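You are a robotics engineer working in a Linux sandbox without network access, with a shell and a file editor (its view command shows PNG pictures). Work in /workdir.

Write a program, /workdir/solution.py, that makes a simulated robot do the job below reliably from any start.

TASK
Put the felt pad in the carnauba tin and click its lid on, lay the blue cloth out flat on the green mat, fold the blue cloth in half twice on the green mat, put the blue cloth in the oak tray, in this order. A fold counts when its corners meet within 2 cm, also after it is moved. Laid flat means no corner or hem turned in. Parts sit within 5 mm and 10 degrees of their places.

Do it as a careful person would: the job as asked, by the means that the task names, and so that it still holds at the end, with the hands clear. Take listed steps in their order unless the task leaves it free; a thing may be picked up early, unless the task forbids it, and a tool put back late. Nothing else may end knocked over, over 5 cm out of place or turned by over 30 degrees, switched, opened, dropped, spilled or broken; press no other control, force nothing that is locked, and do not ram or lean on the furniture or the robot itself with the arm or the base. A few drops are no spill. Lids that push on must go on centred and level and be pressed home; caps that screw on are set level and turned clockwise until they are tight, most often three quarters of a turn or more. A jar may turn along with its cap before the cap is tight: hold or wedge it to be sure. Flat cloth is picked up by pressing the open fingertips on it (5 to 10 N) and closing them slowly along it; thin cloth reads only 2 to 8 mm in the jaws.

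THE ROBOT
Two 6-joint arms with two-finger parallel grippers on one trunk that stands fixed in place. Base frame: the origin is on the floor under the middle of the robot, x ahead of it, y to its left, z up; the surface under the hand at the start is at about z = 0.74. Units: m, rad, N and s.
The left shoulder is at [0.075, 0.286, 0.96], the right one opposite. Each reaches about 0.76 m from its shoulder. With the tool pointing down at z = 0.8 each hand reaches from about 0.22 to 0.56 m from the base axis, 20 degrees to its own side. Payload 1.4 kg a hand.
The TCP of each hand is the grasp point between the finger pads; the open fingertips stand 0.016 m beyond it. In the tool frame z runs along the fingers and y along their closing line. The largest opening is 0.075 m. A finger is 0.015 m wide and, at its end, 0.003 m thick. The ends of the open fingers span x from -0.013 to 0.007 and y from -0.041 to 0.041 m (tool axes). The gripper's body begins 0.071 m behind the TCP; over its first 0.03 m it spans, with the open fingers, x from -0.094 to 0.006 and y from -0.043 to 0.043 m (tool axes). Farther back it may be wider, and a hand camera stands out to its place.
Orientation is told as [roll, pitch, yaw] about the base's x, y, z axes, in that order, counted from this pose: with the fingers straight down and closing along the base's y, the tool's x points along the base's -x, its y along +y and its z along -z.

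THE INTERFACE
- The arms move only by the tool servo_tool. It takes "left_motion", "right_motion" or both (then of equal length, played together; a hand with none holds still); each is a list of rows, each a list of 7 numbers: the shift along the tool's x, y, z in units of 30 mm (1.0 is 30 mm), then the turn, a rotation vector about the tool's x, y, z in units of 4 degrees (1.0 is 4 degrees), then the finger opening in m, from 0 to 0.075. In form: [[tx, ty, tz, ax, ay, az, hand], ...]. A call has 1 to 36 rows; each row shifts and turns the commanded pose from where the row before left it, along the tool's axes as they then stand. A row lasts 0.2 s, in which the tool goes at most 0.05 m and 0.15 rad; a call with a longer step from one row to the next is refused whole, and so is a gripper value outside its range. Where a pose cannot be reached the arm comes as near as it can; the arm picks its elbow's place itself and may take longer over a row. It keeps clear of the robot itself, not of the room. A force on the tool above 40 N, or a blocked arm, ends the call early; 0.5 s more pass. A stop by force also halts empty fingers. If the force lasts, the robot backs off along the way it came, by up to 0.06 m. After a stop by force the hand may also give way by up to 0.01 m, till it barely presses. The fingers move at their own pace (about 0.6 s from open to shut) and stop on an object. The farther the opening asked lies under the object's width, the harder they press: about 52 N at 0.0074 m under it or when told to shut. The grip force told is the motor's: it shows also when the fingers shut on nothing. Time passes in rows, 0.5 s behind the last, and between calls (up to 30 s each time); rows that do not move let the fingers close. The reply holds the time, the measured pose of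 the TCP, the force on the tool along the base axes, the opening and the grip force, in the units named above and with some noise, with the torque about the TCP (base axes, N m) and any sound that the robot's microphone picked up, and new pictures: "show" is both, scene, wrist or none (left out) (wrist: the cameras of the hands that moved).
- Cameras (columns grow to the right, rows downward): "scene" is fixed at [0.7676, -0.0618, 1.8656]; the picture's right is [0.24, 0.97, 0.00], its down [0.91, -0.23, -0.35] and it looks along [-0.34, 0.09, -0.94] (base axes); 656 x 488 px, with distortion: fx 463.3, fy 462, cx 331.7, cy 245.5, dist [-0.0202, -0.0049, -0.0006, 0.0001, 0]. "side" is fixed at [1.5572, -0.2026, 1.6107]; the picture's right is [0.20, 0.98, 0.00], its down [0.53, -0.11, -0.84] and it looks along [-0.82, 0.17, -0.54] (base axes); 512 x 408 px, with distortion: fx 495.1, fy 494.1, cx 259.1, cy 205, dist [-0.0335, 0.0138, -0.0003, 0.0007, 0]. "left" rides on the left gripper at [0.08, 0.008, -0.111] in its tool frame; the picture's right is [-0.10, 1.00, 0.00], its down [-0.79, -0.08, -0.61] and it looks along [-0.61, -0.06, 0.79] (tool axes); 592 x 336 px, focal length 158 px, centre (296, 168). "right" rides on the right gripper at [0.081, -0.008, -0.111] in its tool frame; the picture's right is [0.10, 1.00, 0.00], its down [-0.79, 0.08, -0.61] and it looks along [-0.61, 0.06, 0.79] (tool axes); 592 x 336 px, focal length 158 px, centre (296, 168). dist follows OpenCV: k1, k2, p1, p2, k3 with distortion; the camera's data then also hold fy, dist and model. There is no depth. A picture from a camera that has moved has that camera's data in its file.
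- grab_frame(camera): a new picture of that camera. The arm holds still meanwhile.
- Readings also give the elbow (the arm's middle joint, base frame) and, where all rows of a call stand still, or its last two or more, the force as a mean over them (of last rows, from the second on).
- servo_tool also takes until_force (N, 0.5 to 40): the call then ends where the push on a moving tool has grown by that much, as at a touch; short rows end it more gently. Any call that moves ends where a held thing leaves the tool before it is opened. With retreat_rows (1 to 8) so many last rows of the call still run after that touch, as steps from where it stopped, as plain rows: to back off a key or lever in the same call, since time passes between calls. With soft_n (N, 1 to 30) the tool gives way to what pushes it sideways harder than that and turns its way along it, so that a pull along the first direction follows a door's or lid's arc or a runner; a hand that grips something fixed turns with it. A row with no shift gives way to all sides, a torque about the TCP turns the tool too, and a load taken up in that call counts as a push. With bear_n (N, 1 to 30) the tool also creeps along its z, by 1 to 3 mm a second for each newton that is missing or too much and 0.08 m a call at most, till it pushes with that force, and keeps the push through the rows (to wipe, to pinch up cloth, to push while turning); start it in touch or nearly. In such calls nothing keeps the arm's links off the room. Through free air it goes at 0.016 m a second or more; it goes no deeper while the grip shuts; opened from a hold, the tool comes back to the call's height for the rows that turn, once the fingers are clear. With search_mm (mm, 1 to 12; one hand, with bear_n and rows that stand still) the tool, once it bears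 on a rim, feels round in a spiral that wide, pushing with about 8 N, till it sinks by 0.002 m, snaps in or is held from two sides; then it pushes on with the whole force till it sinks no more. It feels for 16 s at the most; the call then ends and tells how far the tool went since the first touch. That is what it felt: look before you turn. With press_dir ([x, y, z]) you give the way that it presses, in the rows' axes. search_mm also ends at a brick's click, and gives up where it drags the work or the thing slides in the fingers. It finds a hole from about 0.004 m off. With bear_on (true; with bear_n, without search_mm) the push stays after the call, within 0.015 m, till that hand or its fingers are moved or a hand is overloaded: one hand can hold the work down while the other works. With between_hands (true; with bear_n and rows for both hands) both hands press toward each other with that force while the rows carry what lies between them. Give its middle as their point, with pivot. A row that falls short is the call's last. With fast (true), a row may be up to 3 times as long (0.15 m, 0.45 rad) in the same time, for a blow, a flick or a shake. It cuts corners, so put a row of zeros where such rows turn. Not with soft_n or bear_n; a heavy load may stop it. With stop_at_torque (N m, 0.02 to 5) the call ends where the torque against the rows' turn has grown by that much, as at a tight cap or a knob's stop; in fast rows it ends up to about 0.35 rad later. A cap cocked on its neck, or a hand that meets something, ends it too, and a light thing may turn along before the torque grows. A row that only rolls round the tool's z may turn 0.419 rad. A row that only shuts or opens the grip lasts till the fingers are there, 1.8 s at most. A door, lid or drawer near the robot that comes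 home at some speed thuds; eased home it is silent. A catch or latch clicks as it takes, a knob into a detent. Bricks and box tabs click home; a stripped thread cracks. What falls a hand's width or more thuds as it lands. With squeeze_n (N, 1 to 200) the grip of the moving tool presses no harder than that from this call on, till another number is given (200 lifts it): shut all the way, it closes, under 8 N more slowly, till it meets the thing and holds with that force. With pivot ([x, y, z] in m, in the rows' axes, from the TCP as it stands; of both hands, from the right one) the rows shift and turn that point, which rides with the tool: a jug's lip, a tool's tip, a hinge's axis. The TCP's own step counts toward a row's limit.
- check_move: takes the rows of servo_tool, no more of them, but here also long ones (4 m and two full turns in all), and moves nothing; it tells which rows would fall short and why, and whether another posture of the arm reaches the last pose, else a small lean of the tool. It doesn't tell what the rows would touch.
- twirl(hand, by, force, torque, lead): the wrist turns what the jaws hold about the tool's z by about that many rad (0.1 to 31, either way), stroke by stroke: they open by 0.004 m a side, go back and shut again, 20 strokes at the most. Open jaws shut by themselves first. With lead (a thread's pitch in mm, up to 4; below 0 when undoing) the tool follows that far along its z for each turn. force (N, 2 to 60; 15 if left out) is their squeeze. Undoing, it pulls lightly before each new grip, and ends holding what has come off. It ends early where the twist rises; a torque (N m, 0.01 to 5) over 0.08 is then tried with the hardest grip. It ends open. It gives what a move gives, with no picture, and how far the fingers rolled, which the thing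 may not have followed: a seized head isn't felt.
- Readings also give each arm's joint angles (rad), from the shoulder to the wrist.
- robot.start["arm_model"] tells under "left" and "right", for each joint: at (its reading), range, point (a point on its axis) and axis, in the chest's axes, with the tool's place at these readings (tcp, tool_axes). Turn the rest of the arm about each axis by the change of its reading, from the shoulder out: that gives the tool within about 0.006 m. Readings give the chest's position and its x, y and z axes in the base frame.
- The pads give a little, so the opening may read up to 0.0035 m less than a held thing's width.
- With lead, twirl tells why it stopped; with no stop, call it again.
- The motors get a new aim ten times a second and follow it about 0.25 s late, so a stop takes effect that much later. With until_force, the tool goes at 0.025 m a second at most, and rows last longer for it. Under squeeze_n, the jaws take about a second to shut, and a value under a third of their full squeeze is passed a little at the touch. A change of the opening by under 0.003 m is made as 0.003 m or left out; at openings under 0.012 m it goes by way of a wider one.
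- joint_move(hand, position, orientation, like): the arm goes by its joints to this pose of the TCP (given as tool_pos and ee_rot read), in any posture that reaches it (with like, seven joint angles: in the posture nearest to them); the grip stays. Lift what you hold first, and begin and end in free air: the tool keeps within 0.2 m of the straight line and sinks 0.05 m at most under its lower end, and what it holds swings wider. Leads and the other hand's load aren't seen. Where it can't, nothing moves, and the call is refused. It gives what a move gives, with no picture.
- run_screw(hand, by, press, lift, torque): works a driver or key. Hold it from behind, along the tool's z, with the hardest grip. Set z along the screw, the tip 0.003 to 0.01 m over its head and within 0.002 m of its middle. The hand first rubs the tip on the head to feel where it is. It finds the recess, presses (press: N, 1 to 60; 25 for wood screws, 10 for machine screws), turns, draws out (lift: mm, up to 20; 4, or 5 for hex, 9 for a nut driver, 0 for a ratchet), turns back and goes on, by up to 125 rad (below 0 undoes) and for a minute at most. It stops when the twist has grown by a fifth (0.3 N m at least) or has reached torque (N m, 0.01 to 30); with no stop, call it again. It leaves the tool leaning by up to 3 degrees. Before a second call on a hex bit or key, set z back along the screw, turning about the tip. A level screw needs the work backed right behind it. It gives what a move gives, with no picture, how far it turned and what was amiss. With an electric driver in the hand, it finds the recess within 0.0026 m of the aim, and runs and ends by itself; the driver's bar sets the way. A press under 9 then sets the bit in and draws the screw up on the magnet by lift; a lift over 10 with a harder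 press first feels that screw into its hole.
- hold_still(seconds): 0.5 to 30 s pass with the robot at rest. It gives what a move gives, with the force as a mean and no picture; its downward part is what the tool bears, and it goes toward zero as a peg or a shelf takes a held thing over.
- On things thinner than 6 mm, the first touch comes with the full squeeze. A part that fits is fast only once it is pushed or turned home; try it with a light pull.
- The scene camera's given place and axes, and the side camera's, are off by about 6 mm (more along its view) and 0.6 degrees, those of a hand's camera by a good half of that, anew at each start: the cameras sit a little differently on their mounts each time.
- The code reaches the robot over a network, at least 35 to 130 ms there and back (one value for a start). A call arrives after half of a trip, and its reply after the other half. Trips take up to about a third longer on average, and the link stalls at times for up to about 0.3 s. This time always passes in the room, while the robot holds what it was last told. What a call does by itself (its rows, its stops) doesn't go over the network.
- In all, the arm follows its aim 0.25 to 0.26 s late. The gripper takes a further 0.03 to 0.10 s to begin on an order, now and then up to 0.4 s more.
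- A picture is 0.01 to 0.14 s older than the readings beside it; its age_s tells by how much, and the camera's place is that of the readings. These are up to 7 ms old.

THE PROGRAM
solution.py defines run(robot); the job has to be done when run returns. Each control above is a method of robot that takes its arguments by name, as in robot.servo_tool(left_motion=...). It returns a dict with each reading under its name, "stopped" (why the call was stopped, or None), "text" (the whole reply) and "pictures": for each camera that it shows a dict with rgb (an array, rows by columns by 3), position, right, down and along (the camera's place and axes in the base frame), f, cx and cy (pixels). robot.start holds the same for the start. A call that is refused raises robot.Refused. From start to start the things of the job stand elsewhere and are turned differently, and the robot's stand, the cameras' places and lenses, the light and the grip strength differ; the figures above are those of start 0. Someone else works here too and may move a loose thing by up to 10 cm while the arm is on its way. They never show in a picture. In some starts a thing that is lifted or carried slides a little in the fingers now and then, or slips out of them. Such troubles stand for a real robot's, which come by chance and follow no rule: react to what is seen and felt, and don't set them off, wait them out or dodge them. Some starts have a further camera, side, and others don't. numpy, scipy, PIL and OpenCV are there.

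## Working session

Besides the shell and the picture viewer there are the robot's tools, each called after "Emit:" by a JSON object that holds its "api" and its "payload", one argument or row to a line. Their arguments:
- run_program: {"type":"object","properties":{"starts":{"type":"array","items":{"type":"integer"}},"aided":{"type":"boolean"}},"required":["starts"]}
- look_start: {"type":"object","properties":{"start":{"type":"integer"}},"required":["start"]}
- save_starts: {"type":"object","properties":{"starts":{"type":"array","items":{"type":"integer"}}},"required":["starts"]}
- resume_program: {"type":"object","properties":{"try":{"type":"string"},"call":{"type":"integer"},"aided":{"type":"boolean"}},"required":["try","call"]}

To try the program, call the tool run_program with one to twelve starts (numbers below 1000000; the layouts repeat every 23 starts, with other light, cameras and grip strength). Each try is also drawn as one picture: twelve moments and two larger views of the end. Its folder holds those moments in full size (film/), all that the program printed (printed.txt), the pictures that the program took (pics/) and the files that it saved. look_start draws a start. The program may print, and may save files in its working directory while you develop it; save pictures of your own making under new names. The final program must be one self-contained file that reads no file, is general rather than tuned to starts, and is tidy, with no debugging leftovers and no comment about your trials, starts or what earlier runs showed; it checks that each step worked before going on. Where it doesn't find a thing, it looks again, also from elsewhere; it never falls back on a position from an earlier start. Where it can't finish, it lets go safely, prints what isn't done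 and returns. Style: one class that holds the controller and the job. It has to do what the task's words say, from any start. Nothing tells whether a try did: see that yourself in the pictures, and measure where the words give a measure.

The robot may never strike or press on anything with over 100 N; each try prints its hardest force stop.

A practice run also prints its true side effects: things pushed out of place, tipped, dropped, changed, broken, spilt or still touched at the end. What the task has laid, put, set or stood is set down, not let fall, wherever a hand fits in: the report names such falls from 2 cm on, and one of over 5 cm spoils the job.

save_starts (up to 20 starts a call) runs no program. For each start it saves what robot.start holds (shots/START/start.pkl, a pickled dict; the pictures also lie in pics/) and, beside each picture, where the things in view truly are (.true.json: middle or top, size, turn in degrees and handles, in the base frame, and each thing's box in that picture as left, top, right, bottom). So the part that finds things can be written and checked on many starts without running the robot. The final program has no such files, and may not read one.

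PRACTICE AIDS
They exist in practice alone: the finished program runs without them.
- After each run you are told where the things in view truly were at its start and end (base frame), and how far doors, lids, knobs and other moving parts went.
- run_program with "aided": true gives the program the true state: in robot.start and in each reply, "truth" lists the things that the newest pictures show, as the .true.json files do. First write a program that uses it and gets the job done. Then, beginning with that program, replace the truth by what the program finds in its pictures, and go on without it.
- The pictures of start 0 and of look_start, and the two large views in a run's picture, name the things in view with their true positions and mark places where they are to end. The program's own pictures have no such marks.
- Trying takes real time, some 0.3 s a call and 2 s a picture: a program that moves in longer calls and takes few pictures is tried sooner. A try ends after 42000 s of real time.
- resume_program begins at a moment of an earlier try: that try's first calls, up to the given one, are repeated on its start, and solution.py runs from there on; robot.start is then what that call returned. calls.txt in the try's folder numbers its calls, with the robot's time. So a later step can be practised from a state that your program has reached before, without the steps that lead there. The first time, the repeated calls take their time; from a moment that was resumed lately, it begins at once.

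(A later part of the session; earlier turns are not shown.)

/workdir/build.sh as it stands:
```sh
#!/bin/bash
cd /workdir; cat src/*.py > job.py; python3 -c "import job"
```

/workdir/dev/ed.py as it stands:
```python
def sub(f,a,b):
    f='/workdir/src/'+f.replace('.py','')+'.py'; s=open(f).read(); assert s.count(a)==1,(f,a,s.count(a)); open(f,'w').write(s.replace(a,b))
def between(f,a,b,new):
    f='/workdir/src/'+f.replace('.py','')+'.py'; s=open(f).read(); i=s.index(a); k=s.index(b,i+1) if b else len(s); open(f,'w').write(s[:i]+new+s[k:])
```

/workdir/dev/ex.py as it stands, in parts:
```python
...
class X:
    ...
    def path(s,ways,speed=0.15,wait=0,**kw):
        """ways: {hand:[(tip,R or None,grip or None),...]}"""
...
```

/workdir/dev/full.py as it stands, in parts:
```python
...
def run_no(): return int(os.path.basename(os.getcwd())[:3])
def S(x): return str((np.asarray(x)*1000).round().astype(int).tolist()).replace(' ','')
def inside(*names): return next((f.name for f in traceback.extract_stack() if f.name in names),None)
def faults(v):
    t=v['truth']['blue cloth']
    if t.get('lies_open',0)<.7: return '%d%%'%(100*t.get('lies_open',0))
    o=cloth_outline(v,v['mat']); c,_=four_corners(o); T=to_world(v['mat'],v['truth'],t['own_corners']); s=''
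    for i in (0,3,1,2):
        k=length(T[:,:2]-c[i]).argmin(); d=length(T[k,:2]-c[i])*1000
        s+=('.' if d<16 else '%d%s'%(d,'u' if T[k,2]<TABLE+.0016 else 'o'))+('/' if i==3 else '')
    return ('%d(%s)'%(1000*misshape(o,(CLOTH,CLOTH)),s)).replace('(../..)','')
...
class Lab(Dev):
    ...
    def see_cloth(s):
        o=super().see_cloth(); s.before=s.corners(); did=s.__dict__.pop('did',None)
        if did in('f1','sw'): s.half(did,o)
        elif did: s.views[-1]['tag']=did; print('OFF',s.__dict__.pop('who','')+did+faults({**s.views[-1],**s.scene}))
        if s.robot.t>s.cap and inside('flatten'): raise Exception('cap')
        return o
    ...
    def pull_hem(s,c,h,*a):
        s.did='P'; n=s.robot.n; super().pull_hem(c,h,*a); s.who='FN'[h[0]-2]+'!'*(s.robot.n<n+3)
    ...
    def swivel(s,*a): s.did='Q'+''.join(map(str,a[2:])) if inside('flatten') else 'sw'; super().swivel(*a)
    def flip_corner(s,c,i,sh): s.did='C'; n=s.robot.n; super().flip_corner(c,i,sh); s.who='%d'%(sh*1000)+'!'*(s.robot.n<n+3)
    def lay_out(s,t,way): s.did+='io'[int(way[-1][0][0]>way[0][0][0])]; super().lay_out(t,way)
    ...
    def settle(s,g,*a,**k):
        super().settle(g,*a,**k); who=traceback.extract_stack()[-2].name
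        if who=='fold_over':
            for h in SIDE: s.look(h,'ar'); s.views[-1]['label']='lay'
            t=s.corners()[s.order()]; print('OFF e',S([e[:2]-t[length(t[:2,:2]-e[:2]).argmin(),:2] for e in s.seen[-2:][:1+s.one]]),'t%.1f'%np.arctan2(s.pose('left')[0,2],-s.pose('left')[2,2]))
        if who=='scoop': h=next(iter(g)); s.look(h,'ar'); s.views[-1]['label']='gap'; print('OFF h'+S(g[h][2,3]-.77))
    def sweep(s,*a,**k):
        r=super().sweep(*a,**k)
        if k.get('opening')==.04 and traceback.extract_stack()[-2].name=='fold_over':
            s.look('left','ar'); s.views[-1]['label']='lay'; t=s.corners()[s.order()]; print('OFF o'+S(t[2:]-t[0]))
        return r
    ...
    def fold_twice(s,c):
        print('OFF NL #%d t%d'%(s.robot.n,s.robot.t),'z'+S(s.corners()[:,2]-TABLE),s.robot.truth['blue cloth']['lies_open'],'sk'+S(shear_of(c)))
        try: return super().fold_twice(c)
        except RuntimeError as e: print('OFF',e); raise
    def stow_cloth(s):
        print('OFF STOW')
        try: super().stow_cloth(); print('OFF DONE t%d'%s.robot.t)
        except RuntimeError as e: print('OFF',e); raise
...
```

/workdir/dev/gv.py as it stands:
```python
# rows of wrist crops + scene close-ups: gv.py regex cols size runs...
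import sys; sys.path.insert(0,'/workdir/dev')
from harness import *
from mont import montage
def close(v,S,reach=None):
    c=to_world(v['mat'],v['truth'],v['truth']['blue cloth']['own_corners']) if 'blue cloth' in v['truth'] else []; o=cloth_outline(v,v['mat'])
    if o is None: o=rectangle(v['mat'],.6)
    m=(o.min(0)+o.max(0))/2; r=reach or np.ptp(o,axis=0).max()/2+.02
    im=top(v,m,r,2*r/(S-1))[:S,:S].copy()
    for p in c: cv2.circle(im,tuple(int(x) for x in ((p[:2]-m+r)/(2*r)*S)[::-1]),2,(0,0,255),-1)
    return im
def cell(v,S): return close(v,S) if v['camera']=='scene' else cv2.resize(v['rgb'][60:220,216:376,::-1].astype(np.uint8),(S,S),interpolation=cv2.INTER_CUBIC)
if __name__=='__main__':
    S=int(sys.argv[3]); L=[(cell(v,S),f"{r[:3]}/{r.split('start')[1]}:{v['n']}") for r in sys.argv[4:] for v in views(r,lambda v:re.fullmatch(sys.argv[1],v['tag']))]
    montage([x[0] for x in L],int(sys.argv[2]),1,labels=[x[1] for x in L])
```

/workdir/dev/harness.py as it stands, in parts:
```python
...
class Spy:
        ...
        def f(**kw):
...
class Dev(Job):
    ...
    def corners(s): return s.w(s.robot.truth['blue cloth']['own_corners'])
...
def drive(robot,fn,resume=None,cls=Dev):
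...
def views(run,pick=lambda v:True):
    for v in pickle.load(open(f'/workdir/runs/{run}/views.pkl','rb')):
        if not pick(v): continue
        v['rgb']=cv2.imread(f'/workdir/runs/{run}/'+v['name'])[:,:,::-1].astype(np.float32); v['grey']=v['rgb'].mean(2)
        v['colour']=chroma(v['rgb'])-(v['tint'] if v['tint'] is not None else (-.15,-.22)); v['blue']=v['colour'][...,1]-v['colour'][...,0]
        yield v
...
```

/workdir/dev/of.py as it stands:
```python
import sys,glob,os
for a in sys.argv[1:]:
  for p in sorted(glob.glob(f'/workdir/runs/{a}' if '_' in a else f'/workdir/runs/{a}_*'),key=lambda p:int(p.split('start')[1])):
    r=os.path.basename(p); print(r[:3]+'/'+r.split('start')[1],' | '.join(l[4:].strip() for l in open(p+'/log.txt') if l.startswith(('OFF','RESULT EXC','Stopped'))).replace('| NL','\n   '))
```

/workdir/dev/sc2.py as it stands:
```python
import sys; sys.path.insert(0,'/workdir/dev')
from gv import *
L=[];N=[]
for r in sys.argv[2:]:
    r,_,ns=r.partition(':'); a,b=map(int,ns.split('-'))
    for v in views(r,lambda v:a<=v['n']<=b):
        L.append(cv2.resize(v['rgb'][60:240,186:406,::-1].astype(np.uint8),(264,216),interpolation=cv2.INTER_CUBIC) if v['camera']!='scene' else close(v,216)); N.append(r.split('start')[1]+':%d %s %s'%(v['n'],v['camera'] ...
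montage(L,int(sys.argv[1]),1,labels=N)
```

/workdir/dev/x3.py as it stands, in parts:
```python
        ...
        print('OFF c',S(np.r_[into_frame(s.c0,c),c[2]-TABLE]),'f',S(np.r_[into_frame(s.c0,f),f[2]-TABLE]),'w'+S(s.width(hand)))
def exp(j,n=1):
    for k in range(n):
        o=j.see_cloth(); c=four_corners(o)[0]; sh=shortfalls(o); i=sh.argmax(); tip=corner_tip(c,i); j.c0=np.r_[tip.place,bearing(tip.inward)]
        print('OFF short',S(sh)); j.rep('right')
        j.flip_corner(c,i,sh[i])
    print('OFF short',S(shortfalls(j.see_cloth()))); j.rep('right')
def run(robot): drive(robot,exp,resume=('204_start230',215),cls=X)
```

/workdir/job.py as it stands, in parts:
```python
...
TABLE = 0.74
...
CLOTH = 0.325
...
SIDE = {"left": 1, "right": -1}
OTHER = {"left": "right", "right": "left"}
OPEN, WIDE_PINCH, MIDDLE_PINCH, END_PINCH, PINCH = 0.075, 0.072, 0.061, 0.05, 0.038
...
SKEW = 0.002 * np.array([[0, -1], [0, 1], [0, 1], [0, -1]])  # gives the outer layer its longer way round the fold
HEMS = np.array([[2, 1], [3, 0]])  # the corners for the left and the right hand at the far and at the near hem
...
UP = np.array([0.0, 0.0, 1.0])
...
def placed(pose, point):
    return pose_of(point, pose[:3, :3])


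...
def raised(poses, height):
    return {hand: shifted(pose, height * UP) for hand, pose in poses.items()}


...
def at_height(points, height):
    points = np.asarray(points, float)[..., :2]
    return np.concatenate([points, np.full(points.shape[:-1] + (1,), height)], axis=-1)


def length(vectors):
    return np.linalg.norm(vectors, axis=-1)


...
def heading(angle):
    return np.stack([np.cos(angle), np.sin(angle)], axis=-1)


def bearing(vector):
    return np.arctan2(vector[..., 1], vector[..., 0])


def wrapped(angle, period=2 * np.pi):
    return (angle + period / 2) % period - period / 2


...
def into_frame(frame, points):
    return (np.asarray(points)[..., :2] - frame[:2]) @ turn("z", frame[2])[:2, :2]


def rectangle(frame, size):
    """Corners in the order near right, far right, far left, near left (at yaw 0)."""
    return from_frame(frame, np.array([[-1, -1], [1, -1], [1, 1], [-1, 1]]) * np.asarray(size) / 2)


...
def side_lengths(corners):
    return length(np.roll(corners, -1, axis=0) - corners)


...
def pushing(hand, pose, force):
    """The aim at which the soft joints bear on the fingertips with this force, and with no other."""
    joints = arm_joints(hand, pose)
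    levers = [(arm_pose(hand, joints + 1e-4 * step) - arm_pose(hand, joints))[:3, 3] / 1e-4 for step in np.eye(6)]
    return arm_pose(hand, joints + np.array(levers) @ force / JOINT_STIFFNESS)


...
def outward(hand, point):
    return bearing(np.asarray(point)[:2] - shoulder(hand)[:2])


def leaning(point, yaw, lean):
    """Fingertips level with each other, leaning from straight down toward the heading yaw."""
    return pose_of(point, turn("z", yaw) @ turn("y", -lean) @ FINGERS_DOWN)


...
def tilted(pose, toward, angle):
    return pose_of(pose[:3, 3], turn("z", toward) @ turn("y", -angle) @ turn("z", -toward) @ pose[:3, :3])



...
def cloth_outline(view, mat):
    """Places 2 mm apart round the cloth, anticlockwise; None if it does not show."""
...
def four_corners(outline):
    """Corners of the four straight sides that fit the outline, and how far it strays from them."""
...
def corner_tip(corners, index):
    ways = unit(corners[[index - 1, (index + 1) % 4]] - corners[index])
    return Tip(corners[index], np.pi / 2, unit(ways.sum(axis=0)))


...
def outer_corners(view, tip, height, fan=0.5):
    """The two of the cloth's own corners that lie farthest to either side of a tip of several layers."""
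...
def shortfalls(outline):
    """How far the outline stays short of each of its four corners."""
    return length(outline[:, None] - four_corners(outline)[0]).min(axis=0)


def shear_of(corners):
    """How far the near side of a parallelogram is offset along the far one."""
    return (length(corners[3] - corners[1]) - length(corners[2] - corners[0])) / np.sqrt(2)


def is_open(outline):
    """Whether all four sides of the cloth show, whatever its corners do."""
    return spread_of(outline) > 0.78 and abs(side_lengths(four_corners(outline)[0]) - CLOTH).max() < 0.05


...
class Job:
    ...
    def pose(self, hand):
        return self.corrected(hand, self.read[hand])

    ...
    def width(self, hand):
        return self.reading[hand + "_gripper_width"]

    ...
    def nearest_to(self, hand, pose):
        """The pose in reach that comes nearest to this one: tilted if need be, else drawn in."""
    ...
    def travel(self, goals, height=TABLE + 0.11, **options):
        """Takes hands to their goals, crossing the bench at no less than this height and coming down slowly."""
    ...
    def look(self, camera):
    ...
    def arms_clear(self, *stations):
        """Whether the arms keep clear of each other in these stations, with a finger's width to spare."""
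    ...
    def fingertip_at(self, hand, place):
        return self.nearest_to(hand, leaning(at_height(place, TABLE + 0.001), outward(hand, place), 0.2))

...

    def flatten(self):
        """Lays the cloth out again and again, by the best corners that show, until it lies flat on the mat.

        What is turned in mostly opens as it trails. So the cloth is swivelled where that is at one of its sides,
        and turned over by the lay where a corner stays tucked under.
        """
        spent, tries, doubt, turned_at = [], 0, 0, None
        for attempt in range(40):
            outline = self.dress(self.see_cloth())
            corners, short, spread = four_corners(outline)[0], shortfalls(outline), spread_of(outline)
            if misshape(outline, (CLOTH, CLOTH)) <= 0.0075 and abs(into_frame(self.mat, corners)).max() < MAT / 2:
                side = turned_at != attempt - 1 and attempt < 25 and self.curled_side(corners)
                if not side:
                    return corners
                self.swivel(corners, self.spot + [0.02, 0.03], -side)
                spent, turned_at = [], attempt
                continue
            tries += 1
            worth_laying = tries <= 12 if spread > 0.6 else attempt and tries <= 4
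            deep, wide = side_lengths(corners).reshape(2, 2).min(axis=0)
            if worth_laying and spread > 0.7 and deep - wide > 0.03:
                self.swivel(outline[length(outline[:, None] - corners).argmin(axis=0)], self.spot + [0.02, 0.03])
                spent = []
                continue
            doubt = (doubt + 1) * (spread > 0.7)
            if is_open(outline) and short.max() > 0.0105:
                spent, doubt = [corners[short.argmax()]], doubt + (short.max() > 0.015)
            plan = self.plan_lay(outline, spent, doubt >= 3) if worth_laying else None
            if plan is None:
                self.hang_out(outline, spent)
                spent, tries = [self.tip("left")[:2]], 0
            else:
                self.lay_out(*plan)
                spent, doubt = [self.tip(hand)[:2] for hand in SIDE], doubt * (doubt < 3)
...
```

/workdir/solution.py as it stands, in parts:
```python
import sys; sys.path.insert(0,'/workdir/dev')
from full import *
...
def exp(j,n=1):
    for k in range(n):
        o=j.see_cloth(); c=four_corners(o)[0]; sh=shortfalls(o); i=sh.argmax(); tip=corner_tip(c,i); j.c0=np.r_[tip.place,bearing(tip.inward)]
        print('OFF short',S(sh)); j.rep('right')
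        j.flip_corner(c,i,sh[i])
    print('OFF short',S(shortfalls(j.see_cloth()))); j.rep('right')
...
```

Emit:
{"api": "resume_program", "payload": {
  "try": "204_start230",
  "call": 215,
  "aided": true
}}

```text
start 230: the program ran to its end; ended at 401 s after 18 calls; force stops 0; side effects: none; picture: runs/210_start230/film.png
truly, at the start (base frame, m): felt pad middle [0.379, -0.412, 0.757], turned 95.0 degrees; carnauba tin lid middle [0.506, -0.334, 0.765], turned 5.0 degrees; blue cloth middle [0.497, 0.381, 0.759], its own corners [[0.464, 0.439, 0.741], [0.408, 0.352, 0.753], [0.602, 0.358, 0.741], [0.563, 0.501, 0.741]], 25% lying open; green mat top [0.47, 0.02, 0.74], turned -90.0 degrees; oak tray top [0.355, -0.394, 0.748], turned 95.0 degrees; oak tray middle [0.397, -0.39, 0.756], turned 95.0 degrees; carnauba wax tin middle [0.515, -0.429, 0.769], turned 95.0 degrees
truly, at the end (base frame, m): carnauba tin lid middle [0.517, -0.43, 0.787], turned -7.0 degrees; blue cloth middle [0.535, -0.006, 0.742], its own corners [[0.682, -0.18, 0.745], [0.368, -0.14, 0.761], [0.396, 0.175, 0.743], [0.703, 0.136, 0.746]], 95% lying open; green mat top [0.47, 0.02, 0.74], turned -90.0 degrees; oak tray top [0.355, -0.394, 0.748], turned 95.0 degrees; oak tray middle [0.397, -0.39, 0.756], turned 95.0 degrees; carnauba wax tin middle [0.517, -0.43, 0.769], turned 96.0 degrees
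 real 41 cpu 1
```

```bash
cd /workdir; python dev/of.py 210; python dev/sc2.py 4 210_start230:0-999
```

```text
210/230 30+ao22(63o./..) | short [32,2,1,6] | c [63,-5,5] f [-439,-195,241] w75 | c [63,-5,5] f [76,0,3] w0 | c [59,-5,3] f [58,0,4] w25 | c [30,-2,21] f [36,1,4] w49 | c [-5,2,5] f [10,0,4] w75 | c [-6,2,5] f [9,1,4] w75 | c [5,5,12] f [28,2,4] w38 | short [10,4,1,3] | c [3,3,21] f [-439,-196,240] w75
```

```bash
cd /workdir && sed -i 's/part=.5/part=.25/; s/def exp(j,n=1)/def exp(j,n=2)/' dev/x3.py && cp dev/x3.py solution.py
```

```text
(no output)
```

Emit:
{"api": "resume_program", "payload": {
  "try": "204_start230",
  "call": 215,
  "aided": true
}}

```text
start 230: the program ran to its end; ended at 420 s after 34 calls; force stops 0; side effects: none; picture: runs/211_start230/film.png
truly, at the start (base frame, m): felt pad middle [0.379, -0.412, 0.757], turned 95.0 degrees; carnauba tin lid middle [0.506, -0.334, 0.765], turned 5.0 degrees; blue cloth middle [0.497, 0.381, 0.759], its own corners [[0.464, 0.439, 0.741], [0.408, 0.352, 0.753], [0.602, 0.358, 0.741], [0.563, 0.501, 0.741]], 25% lying open; green mat top [0.47, 0.02, 0.74], turned -90.0 degrees; oak tray top [0.355, -0.394, 0.748], turned 95.0 degrees; oak tray middle [0.397, -0.39, 0.756], turned 95.0 degrees; carnauba wax tin middle [0.515, -0.429, 0.769], turned 95.0 degrees
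truly, at the end (base frame, m): carnauba tin lid middle [0.517, -0.43, 0.787], turned -7.0 degrees; blue cloth middle [0.494, -0.038, 0.742], its own corners [[0.64, -0.211, 0.745], [0.374, -0.146, 0.753], [0.348, 0.136, 0.743], [0.668, 0.106, 0.741]], 94% lying open; green mat top [0.47, 0.02, 0.74], turned -90.0 degrees; oak tray top [0.355, -0.394, 0.748], turned 95.0 degrees; oak tray middle [0.397, -0.39, 0.756], turned 95.0 degrees; carnauba wax tin middle [0.517, -0.43, 0.769], turned 96.0 degrees
 real 81 cpu 1
```

```bash
cd /workdir; python dev/of.py 211; python dev/sc2.py 7 210_start230:0-999 211_start230:0-999; sed -n 140,146p runs/204_start231/calls.txt
```

```text
211/230 30+ao22(63o./..) | short [32,2,1,6] | c [63,-5,5] f [-439,-195,241] w75 | c [63,-5,5] f [76,0,3] w0 | c [59,-5,2] f [57,1,4] w25 | c [36,-6,9] f [37,1,3] w49 | c [11,-6,10] f [11,1,4] w75 | c [9,-7,9] f [9,1,3] w75 | c [40,-3,23] f [46,2,3] w19 | short [34,4,2,3] | c [49,1,22] f [-421,-187,240] w74 | c [49,1,22] f [80,0,3] w0 | c [55,-4,12] f [62,0,4] w25 | c [40,-3,6] f [42,0,4] w49 | c [18,-2,5] f [17,0,4] w75 | c [13,-2,6] f [14,0,3] w75 | c [37,-3,13] f [51,1,3] w18 | short [39,6,3,4] | c [23,-3,13] f [-423,-187,239] w75
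140 227.6 s servo_tool
141 228.8 s servo_tool
142 233.8 s servo_tool
143 233.8 s grab_frame
144 234.0 s check_move
145 239.2 s servo_tool
146 240.4 s servo_tool
```

View /workdir/view/m.png

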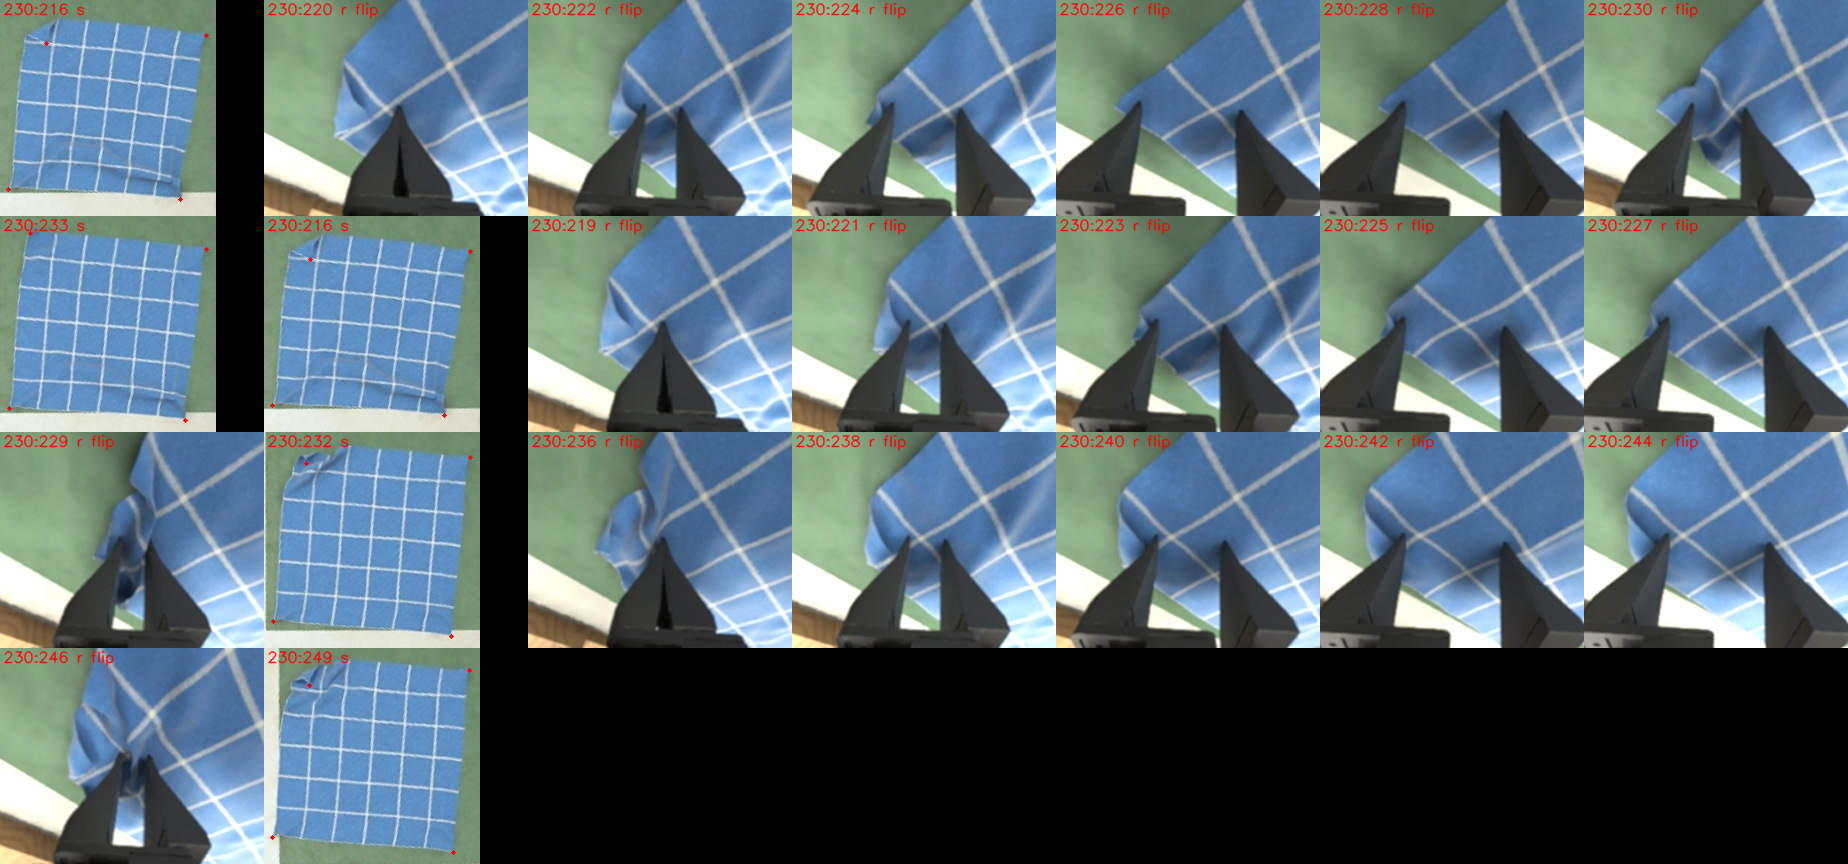

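```bash
cd /workdir && cat > dev/x1.py <<'EOF'
import sys; sys.path.insert(0,'/workdir/dev')
from full import *
class X(Lab):
    def go(s,hand,*poses,**k):
        if not inside('flip_corner'): return super().go(hand,*poses,**k)
        for p in poses:
            super().go(hand,p,**k); s.look(hand,'ar'); s.views[-1]['label']='flip'; s.rep(hand)
    def rep(s,hand):
        t=s.corners(); c=t[length(t[:,:2]-s.c0[:2]).argmin()]; p=s.pose(hand); f=p[:3,3]-(s.width(hand)/2+.003)*np.sign(p[2,1])*p[:3,1]
        print('OFF c',S(np.r_[into_frame(s.c0,c),c[2]-TABLE]),'f',S(np.r_[into_frame(s.c0,f),f[2]-TABLE]))
def exp(j):
    for k in range(1):
        o=j.see_cloth(); c=four_corners(o)[0]; sh=shortfalls(o); i=sh.argmax(); tip=corner_tip(c,i); j.c0=np.r_[tip.place,bearing(tip.inward)]
        print('OFF short',S(sh)); j.rep('right')
        j.flip_corner(c,i,sh[i])
    j.see_cloth(); j.rep('right')
def run(robot): drive(robot,exp,resume=('204_start231',142),cls=X)
EOF
cp dev/x1.py solution.py
```

```text
(no output)
```

Emit:
{"api": "resume_program", "payload": {
  "try": "204_start231",
  "call": 142,
  "aided": true
}}

```text
start 231: the program ran to its end; ended at 253 s after 18 calls; force stops 0; side effects: none; picture: runs/212_start231/film.png
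truly, at the start (base frame, m): felt pad middle [0.47, -0.484, 0.757], turned -41.0 degrees; carnauba tin lid middle [0.431, -0.628, 0.765], turned -131.0 degrees; blue cloth middle [0.507, 0.168, 0.761], its own corners [[0.46, 0.208, 0.741], [0.419, 0.128, 0.759], [0.609, 0.141, 0.741], [0.541, 0.289, 0.741]], 24% lying open; green mat top [0.52, -0.13, 0.74], turned -90.0 degrees; oak tray top [0.499, -0.48, 0.748], turned -41.0 degrees; carnauba wax tin middle [0.359, -0.566, 0.769], turned -41.0 degrees; oak tray middle [0.472, -0.512, 0.756], turned -41.0 degrees
truly, at the end (base frame, m): felt pad middle [0.361, -0.566, 0.777], turned -58.0 degrees; carnauba tin lid middle [0.36, -0.566, 0.787], turned -74.0 degrees; blue cloth middle [0.459, -0.115, 0.741], its own corners [[0.311, 0.056, 0.746], [0.317, -0.243, 0.742], [0.607, -0.277, 0.754], [0.624, 0.031, 0.76]], 98% lying open; green mat top [0.52, -0.13, 0.74], turned -90.0 degrees; oak tray top [0.499, -0.48, 0.748], turned -41.0 degrees; carnauba wax tin middle [0.36, -0.566, 0.769], turned -41.0 degrees; oak tray middle [0.472, -0.512, 0.756], turned -41.0 degrees
 real 33 cpu 1
```

```bash
cd /workdir && sed -i "s/part=.25/part=.6/; s/'204_start230',215/'204_start231',142/; s/def exp(j,n=2)/def exp(j,n=1)/" dev/x3.py && cp dev/x3.py solution.py
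```

```text
(no output)
```

Emit:
{"api": "resume_program", "payload": {
  "try": "204_start231",
  "call": 142,
  "aided": true
}}

```text
start 231: the program ran to its end; ended at 253 s after 18 calls; force stops 0; side effects: none; picture: runs/213_start231/film.png
truly, at the start (base frame, m): felt pad middle [0.47, -0.484, 0.757], turned -41.0 degrees; carnauba tin lid middle [0.431, -0.628, 0.765], turned -131.0 degrees; blue cloth middle [0.507, 0.168, 0.761], its own corners [[0.46, 0.208, 0.741], [0.419, 0.128, 0.759], [0.609, 0.141, 0.741], [0.541, 0.289, 0.741]], 24% lying open; green mat top [0.52, -0.13, 0.74], turned -90.0 degrees; oak tray top [0.499, -0.48, 0.748], turned -41.0 degrees; carnauba wax tin middle [0.359, -0.566, 0.769], turned -41.0 degrees; oak tray middle [0.472, -0.512, 0.756], turned -41.0 degrees
truly, at the end (base frame, m): carnauba tin lid middle [0.36, -0.566, 0.787], turned -74.0 degrees; blue cloth middle [0.45, -0.124, 0.741], its own corners [[0.299, 0.044, 0.746], [0.31, -0.253, 0.742], [0.601, -0.281, 0.754], [0.613, 0.026, 0.76]], 98% lying open; green mat top [0.52, -0.13, 0.74], turned -90.0 degrees; oak tray top [0.499, -0.48, 0.748], turned -41.0 degrees; carnauba wax tin middle [0.36, -0.566, 0.769], turned -41.0 degrees; oak tray middle [0.472, -0.512, 0.756], turned -41.0 degrees
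 real 37 cpu 1
```

```bash
cd /workdir; python dev/of.py 212 213; python dev/sc2.py 7 212_start231:0-999 213_start231:144-999
```

```text
212/231 01ai11(35o./..) | short [17,12,11,5] | c [36,-1,3] f [-325,-132,242] | c [33,0,3] f [44,3,3] | c [19,1,1] f [17,2,4] | c [21,2,2] f [7,2,8] | c [21,2,1] f [4,2,4] | c [22,1,1] f [5,2,2] | 16C12(36o./..) | c [23,1,2] f [-249,-151,238]
213/231 01ai11(35o./..) | short [17,12,11,6] | c [36,-2,3] f [-325,-133,242] w75 | c [36,-2,2] f [44,1,2] w0 | c [34,0,0] f [33,0,3] w15 | c [24,-2,0] f [22,-1,3] w31 | c [8,-4,0] f [6,-2,3] w47 | c [8,-3,0] f [5,-2,2] w47 | c [10,-3,0] f [12,0,2] w26 | short [21,9,11,4] | c [11,-2,2] f [-329,-132,241] w75
```

View /workdir/view/m.png

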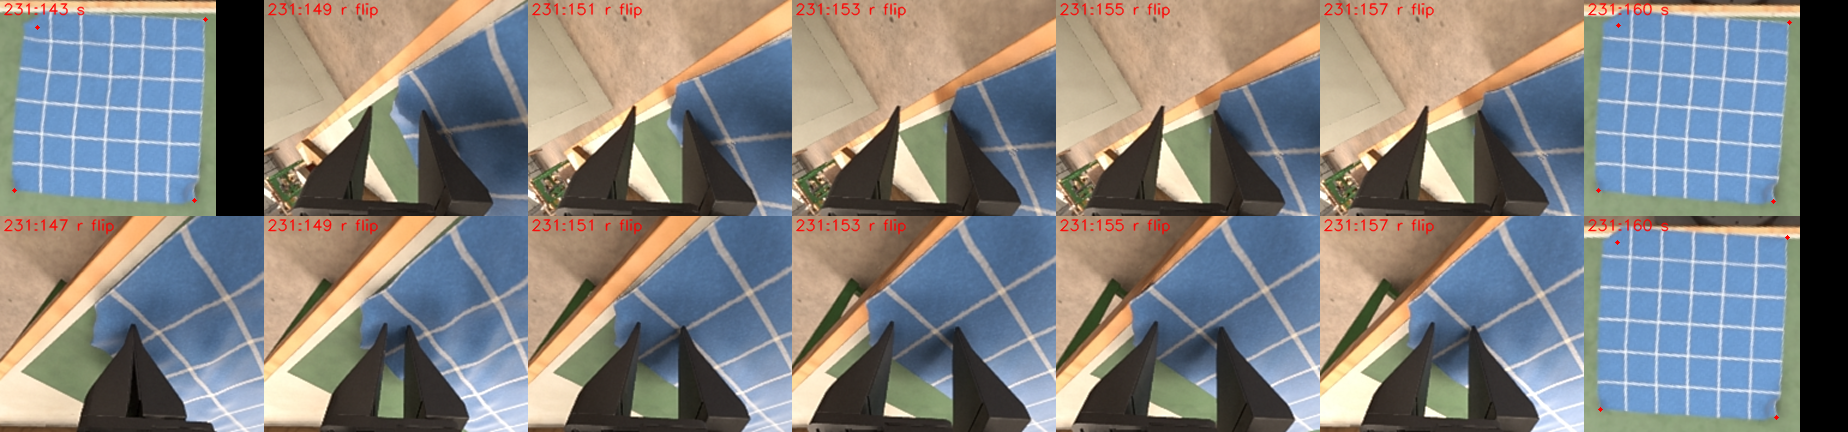

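```bash
cd /workdir && cat > dev/x1.py <<'EOF'
import sys; sys.path.insert(0,'/workdir/dev')
from full import *
class X(Lab):
    def flip_corner(self, corners, index, short):
        def shovel(inset, height, tilt=0.7, opening=PINCH):
            point = at_height(tip.place + inset * tip.inward, TABLE + height)
            pose = leaning(point + at_height(-0.015 * tip.inward, 0.014), yaw, 0.1)
            pose = self.nearest_to(hand, tilted(pose, bearing(-tip.inward), tilt))
            return placed(pose, point - (opening / 2 + 0.003) * np.sign(pose[:2, 1]@tip.inward) * pose[:3, 1])
        def see(): self.look(hand,'ar'); self.views[-1]['label']='flip'; self.rep(hand)
        hand, tip = "right" if index < 2 else "left", corner_tip(corners, index)
        other, out = OTHER[hand], outward(hand, tip.place)
        yaw = out + wrapped(bearing(tip.inward) + np.pi / 2 - out, np.pi)
        pin = corner_tip(corners, 3 - index)
        start = {hand: shovel(2 * short + 0.02, 0.006), other: self.fingertip_at(other, pin.place + 0.06 * pin.inward)}
        if self.arms_clear(raised(start, 0.1), start) and self.travel(raised(start, 0.025), opening=PINCH):
            self.sweep(raised(start, 0.002), {hand: None, other: pushing(other, start[other], -8 * UP)}, rows=3)
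            self.settle({hand: start[hand]}, tries=2)
            self.go(hand, shovel(2 * short + 0.012, 0.004), shovel(short, 0.004), shovel(0.5 * short, 0.008),
                    shovel(0.2 * short, 0.004), pushing(hand, shovel(0.2 * short, 0.002), -5 * UP), speed=0.05)
            see(); v=run_no()-214; a=0.2*short
            if v==0:
                self.go(hand, pushing(hand, shovel(a+.04, 0.002), -5 * UP), speed=0.05); see()
                self.go(hand, pushing(hand, shovel(a-0.015, 0.002), -5 * UP), speed=0.05); see()
            if v==1:
                span=.05
                self.go(hand, pushing(hand, shovel(a+.004, 0.002,0,0), -5 * UP), opening=0.0, speed=0.05); see()
                self.go(hand, pushing(hand, shovel(a+span, 0.004,-.05,span), -4 * UP), opening=span, rows=5); see()
                self.go(hand, pushing(hand, shovel(a+span, 0.002,0,span), -7 * UP), rows=2)
                self.go(hand, pushing(hand, shovel(a+span, 0.002,0,span*.6), -7 * UP), opening=span*.6, rows=5); see()
            self.sweep(raised({each: self.pose(each) for each in SIDE}, 0.04))
    def rep(s,hand):
        t=s.corners(); c=t[length(t[:,:2]-s.c0[:2]).argmin()]; p=s.pose(hand); f=p[:3,3]+(s.width(hand)/2+.003)*np.sign(p[:2,1]@heading(s.c0[2]))*p[:3,1]
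        print('OFF c',S(np.r_[into_frame(s.c0,c),c[2]-TABLE]),'f',S(np.r_[into_frame(s.c0,f),f[2]-TABLE]))
def exp(j):
    for k in range(1):
        o=j.see_cloth(); c=four_corners(o)[0]; sh=shortfalls(o); i=sh.argmax(); tip=corner_tip(c,i); j.c0=np.r_[tip.place,bearing(tip.inward)]
        j.flip_corner(c,i,sh[i])
    j.see_cloth(); j.rep('right')
def run(robot): drive(robot,exp,resume=('204_start230',215),cls=X)
EOF
cp dev/x1.py solution.py
```

```text
(no output)
```

Emit:
{"api": "resume_program", "payload": {
  "try": "204_start230",
  "call": 215,
  "aided": true
}}

```text
start 230: the program ran to its end; ended at 400 s after 14 calls; force stops 0; side effects: none; picture: runs/214_start230/film.png
truly, at the start (base frame, m): felt pad middle [0.379, -0.412, 0.757], turned 95.0 degrees; carnauba tin lid middle [0.506, -0.334, 0.765], turned 5.0 degrees; blue cloth middle [0.497, 0.381, 0.759], its own corners [[0.464, 0.439, 0.741], [0.408, 0.352, 0.753], [0.602, 0.358, 0.741], [0.563, 0.501, 0.741]], 25% lying open; green mat top [0.47, 0.02, 0.74], turned -90.0 degrees; oak tray top [0.355, -0.394, 0.748], turned 95.0 degrees; oak tray middle [0.397, -0.39, 0.756], turned 95.0 degrees; carnauba wax tin middle [0.515, -0.429, 0.769], turned 95.0 degrees
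truly, at the end (base frame, m): carnauba tin lid middle [0.517, -0.43, 0.787], turned -7.0 degrees; blue cloth middle [0.538, -0.003, 0.743], its own corners [[0.684, -0.178, 0.745], [0.369, -0.141, 0.761], [0.4, 0.18, 0.743], [0.702, 0.135, 0.748]], 94% lying open; green mat top [0.47, 0.02, 0.74], turned -90.0 degrees; oak tray top [0.355, -0.394, 0.748], turned 95.0 degrees; oak tray middle [0.397, -0.39, 0.756], turned 95.0 degrees; carnauba wax tin middle [0.517, -0.43, 0.769], turned 96.0 degrees
 real 39 cpu 1
```

Emit:
{"api": "resume_program", "payload": {
  "try": "204_start230",
  "call": 215,
  "aided": true
}}

```text
start 230: the program ran to its end; ended at 404 s after 18 calls; force stops 0; side effects: none; picture: runs/215_start230/film.png
truly, at the start (base frame, m): felt pad middle [0.379, -0.412, 0.757], turned 95.0 degrees; carnauba tin lid middle [0.506, -0.334, 0.765], turned 5.0 degrees; blue cloth middle [0.497, 0.381, 0.759], its own corners [[0.464, 0.439, 0.741], [0.408, 0.352, 0.753], [0.602, 0.358, 0.741], [0.563, 0.501, 0.741]], 25% lying open; green mat top [0.47, 0.02, 0.74], turned -90.0 degrees; oak tray top [0.355, -0.394, 0.748], turned 95.0 degrees; oak tray middle [0.397, -0.39, 0.756], turned 95.0 degrees; carnauba wax tin middle [0.515, -0.429, 0.769], turned 95.0 degrees
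truly, at the end (base frame, m): carnauba tin lid middle [0.517, -0.43, 0.787], turned -7.0 degrees; blue cloth middle [0.538, -0.003, 0.743], its own corners [[0.679, -0.182, 0.745], [0.391, -0.112, 0.76], [0.402, 0.181, 0.743], [0.702, 0.134, 0.748]], 92% lying open; green mat top [0.47, 0.02, 0.74], turned -90.0 degrees; oak tray top [0.355, -0.394, 0.748], turned 95.0 degrees; oak tray middle [0.397, -0.39, 0.756], turned 95.0 degrees; carnauba wax tin middle [0.517, -0.43, 0.769], turned 96.0 degrees
 real 51 cpu 1
```

```bash
cd /workdir; python dev/of.py 214 215; python dev/sc2.py 5 214_start230:0-999 215_start230:217-999
```

```text
214/230 30+ao22(63o./..) | c [-5,6,7] f [11,1,3] | c [25,2,7] f [41,-1,3] | c [-4,4,7] f [10,0,2] | c [3,2,21] f [-362,-219,240]
215/230 30+ao22(63o./..) | c [-5,7,14] f [12,1,2] | c [0,8,6] f [3,1,4] | c [38,10,6] f [47,2,4] | c [39,8,6] f [48,1,3] | c [38,10,20] f [-363,-214,238]
```

```bash
cd /workdir && cat > dev/t8.py <<'EOF'
import sys; sys.path.insert(0,'/workdir/dev')
from full import *
for r in sys.argv[1:]:
    for v in views(r):
        if v['camera']=='scene':
            o=cloth_outline(v,v['mat']); c=four_corners(o)[0]; sh=shortfalls(o); i=sh.argmax(); tip=corner_tip(c,i); print(); print(r,S(sh),end=' ')
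        else:
            h=v['camera']; p=v['hands'][h]; f=p[:3,3]+(v['widths'][h]/2+.003)*np.sign(p[:2,1]@tip.inward)*p[:3,1]
            e=outer_corners(v,tip,TABLE+.004,0.15); e2=outer_corners(v,tip,TABLE+.004)
            print(v['n'],S((f[:2]-e.mean(0))@tip.inward),'b'+S(length(e2[0]-e2[1])),end=' | ')
EOF
python dev/t8.py 205_start230 207_start230 212_start231 214_start230 215_start230
```

```text
205_start230 [32,2,1,6] 223 56 b108 | 225 22 b66 | 227 21 b32 | 229 22 b13 | 231 23 b5 | 
205_start230 [29,5,1,4] 240 53 b87 | 242 15 b58 | 244 22 b12 | 246 18 b12 | 248 17 b3 | 
205_start230 [12,4,2,3] 
207_start230 [32,2,1,6] 222 22 b7 | 224 20 b14 | 
207_start230 [14,5,2,5] 
212_start231 [17,12,11,5] 149 33 b43 | 151 16 b45 | 153 3 b19 | 155 0 b17 | 157 -1 b16 | 
212_start231 [18,10,10,5] 
214_start230 [32,2,1,6] 222 17 b4 | 224 18 b4 | 226 17 b3 | 
214_start230 [7,3,1,5] 
215_start230 [32,2,1,6] 223 22 b6 | 225 6 b17 | 227 10 b14 | 230 11 b4 | 
215_start230 [33,6,2,6] 
```

```bash
cd /workdir/dev && cat > e.py <<'EOF'
from ed import *
between('70_cloth','    def flip_corner(','    def flatten(', '''    def flip_corner(self, corners, index, short):
        """Slips a finger under a corner that is turned over and lays it out, while the other hand holds the hem.

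        Tells whether it opened. If so, it is pushed up into an arch, which bends its crease the other way.
        """
        def shovel(inset, height=0.002, force=0):
            point = at_height(tip.place + inset * tip.inward, TABLE + height)
            pose = leaning(point + at_height(-0.015 * tip.inward, 0.014), yaw, 0.1)
            pose = self.nearest_to(hand, tilted(pose, bearing(-tip.inward), 0.7))
            pose = placed(pose, point + (PINCH / 2 + 0.003) * np.sign(pose[2, 1]) * pose[:3, 1])
            return pushing(hand, pose, -force * UP)

        hand, tip = "right" if index < 2 else "left", corner_tip(corners, index)
        other, out = OTHER[hand], outward(hand, tip.place)
        yaw = out + wrapped(bearing(tip.inward) + np.pi / 2 - out, np.pi)
        pin = corner_tip(corners, 3 - index)
        start = {hand: shovel(2 * short + 0.02, 0.006), other: self.fingertip_at(other, pin.place + 0.06 * pin.inward)}
        if not (self.arms_clear(raised(start, 0.1), start) and self.travel(raised(start, 0.025), opening=PINCH)):
            return False
        self.sweep(raised(start, 0.002), {hand: None, other: pushing(other, start[other], -8 * UP)}, rows=3)
        self.settle({hand: start[hand]}, tries=2)
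        self.go(hand, shovel(2 * short + 0.012, 0.004), shovel(short, 0.004), shovel(0.5 * short, 0.008),
                shovel(0.2 * short, 0.004), shovel(0.2 * short, force=5), speed=0.05)
        ends = outer_corners(self.look(hand), tip, TABLE + 0.004)
        finger = tip.place + self.tip(hand)[:2] - shovel(0)[:2, 3]
        opened = length(ends[0] - ends[1]) < (finger - ends.mean(axis=0)) @ tip.inward
        if opened:
            self.go(hand, shovel(1.2 * short + 0.015, force=5), shovel(0.2 * short - 0.015, force=5), speed=0.05)
        self.sweep(raised({each: self.pose(each) for each in SIDE}, 0.04))
        return opened

    def dress(self):
        """Turns the corners of the spread cloth out and draws its hems straight and into place; gives its outline."""
        goal, pulled, stuck_at = rectangle(np.r_[self.spot, 0], CLOTH) + SKEW, np.zeros(2), np.full(4, np.inf)
        for moves_left in range(12, -1, -1):
            outline = self.see_cloth()
            if not (moves_left and is_open(outline)):
                break
            corners, short = four_corners(outline)[0], shortfalls(outline)
            shifts = np.clip((goal - corners)[HEMS], [[[0, -0.04]], [[-0.1, -0.04]]], [[[0.1, 0.04]], [[0, 0.04]]])
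            slack = np.minimum(CLOTH - side_lengths(corners)[1::2], 0.02)
            shear = max(abs(shear_of(corners) - shear_of(goal)) - 0.003, 0)
            needs = slack + 0.25 * length(shifts).max(axis=1) + 3 * shear
            needs = (needs - 0.008 * pulled ** 2) * (short.max() < 0.018)
            short *= short < stuck_at - 0.003
            hem, corner = needs.argmax(), short.argmax()
            if short[corner] > (0.014 if needs[hem] > 0.008 else 0.0095):
                if not self.flip_corner(corners, corner, short[corner]):
                    stuck_at[corner] = short[corner]
            elif needs[hem] > 0.008:
                pulled[hem] += 1
                self.pull_hem(corners, HEMS[hem], shifts[hem])
            else:
                break
        return outline

''')
sub('70_cloth','self.dress(self.see_cloth())','self.dress()')
sub('70_cloth','short.max() > 0.0105:','short.max() > max(0.0105, (CLOTH - deep) / 2):')
EOF
python e.py && cd .. && ./build.sh && python - <<'EOF'
s=open('/workdir/dev/full.py').read()
s=s.replace("super().flip_corner(c,i,sh); s.who='%d'%(sh*1000)+'!'*(s.robot.n<n+3)","r=super().flip_corner(c,i,sh); s.who='%d'%(sh*1000)+'!'*(s.robot.n<n+3)+'^'*int(r); return r")
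s=s.replace("'u' if T[k,2]<TABLE+.0016 else 'o'","'u' if T[k,2]<TABLE+.0035 else 'o'")
open('/workdir/dev/full.py','w').write(s)
EOF
cat > dev/x1.py <<'EOF'
import sys; sys.path.insert(0,'/workdir/dev')
from full import *
class X(Lab): cap=620
def exp(j):
    c=j.flatten(); j.fold_twice(c); j.stow_cloth()
def run(robot): drive(robot,exp,resume=('204_start231',142),cls=X)
EOF
cp dev/x1.py solution.py
```

```text
(no output)
```

Emit:
{"api": "resume_program", "payload": {
  "try": "204_start231",
  "call": 142,
  "aided": true
}}

```text
start 231: the program ran to its end; ended at 756 s after 285 calls; force stops 0; side effects: none; picture: runs/216_start231/film.png
truly, at the start (base frame, m): felt pad middle [0.47, -0.484, 0.757], turned -41.0 degrees; carnauba tin lid middle [0.431, -0.628, 0.765], turned -131.0 degrees; blue cloth middle [0.507, 0.168, 0.761], its own corners [[0.46, 0.208, 0.741], [0.419, 0.128, 0.759], [0.609, 0.141, 0.741], [0.541, 0.289, 0.741]], 24% lying open; green mat top [0.52, -0.13, 0.74], turned -90.0 degrees; oak tray top [0.499, -0.48, 0.748], turned -41.0 degrees; carnauba wax tin middle [0.359, -0.566, 0.769], turned -41.0 degrees; oak tray middle [0.472, -0.512, 0.756], turned -41.0 degrees
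truly, at the end (base frame, m): carnauba tin lid middle [0.36, -0.566, 0.787], turned -74.0 degrees; blue cloth middle [0.504, -0.472, 0.752], its own corners [[0.509, -0.361, 0.761], [0.503, -0.363, 0.757], [0.502, -0.364, 0.755], [0.499, -0.366, 0.767]], 26% lying open; green mat top [0.52, -0.13, 0.74], turned -90.0 degrees; oak tray top [0.499, -0.48, 0.748], turned -41.0 degrees; carnauba wax tin middle [0.36, -0.566, 0.769], turned -41.0 degrees; oak tray middle [0.472, -0.512, 0.756], turned -41.0 degrees
 real 1179 cpu 8
```

```bash
cd /workdir; python dev/of.py 216
```

```text
216/231 01ai11(35u./..) | 16C12(36u./..) | FP13(37u./..) | 10C12(37u./..) | 32ao16(43u./..) | 24C15(40u./..) | 32Ui24(44o52o/43o.) | 23C24(44o51o/42o.) | 21^C28(43o35o/40o.) | 01ao11(../32o.) | NP12(../36o.) | 16^C8 | FP10 | 13^C5 
    #315 t575 z[2,19,1,4] 0.98 sk1 | mid l0 r-4 | f1 #336 [[1,-5,4],[-8,-2,11]] m7 | sw #343  m6 | s [[1,-7,10],[4,-1,2]] | h6 | l2.9/13 [24,22] [18,20] | h2 | r2.9/8 | e [[8,2]] t0.2 | o[[13,-3,8],[-1,7,14]] | #403 saw 18 n92 s[7,0] =17/18 [[6,0,3],[13,-2,8],[-1,7,14]] | STOW | li 17 | w3.4/16 | #427 saw 17 n91 s[-4,4] =11/13 [[1,0,2],[7,-3,6],[-4,1,12]] | DONE t755
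```

```bash
cd /workdir && awk 'length>120{print FILENAME":"FNR": "$0}' src/*.py; python - <<'EOF'
import ast,re,collections
s=open('job.py').read(); t=ast.parse(s)
names=collections.Counter(re.findall(r'[A-Za-z_]\w*',s))
for n in ast.walk(t):
    if isinstance(n,ast.FunctionDef):
        if names[n.name]<2: print('unused fn',n.name)
        used={x.id for x in ast.walk(n) if isinstance(x,ast.Name) and isinstance(x.ctx,ast.Load)}
        for a in n.args.args:
            if a.arg not in used: print('unused arg',n.name,a.arg)
        for x in ast.walk(n):
            if isinstance(x,ast.Name) and isinstance(x.ctx,ast.Store) and x.id not in used and x.id!='_': print('unused var',n.name,x.id)
for n in t.body:
    if isinstance(n,ast.Assign):
        for x in ast.walk(n.targets[0]):
            if isinstance(x,ast.Name) and names[x.id]<2: print('unused const',x.id)
    if isinstance(n,(ast.Import,ast.ImportFrom)):
        for a in n.names:
            if names[a.asname or a.name]<2: print('unused import',a.name)
EOF
python -m pycodestyle --version; python -m pyflakes --version; wc job.py
```

```text
src/42_cloth_vision.py:6:     blue = (from_above(view, "blue", places, TABLE + 0.003) > BLUE) & (into_frame(mat, places)[..., 0] > -MAT / 2 - 0.05)
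src/70_cloth.py:320:         """The side (1, -1 or 0) on which a near corner curls most: it would end on top of the fold or be tucked under."""
src/70_cloth.py:505:         self.swivel(four_corners(outline)[0], np.clip([0.465, 0], self.mat[:2] - [0.035, 0.1], self.mat[:2] + [0.04, 0.1]))
unused fn __init__
unused import interp1d
 1775 10768 92259 job.py
python3.13: No module named pycodestyle
python3.13: No module named pyflakes
```

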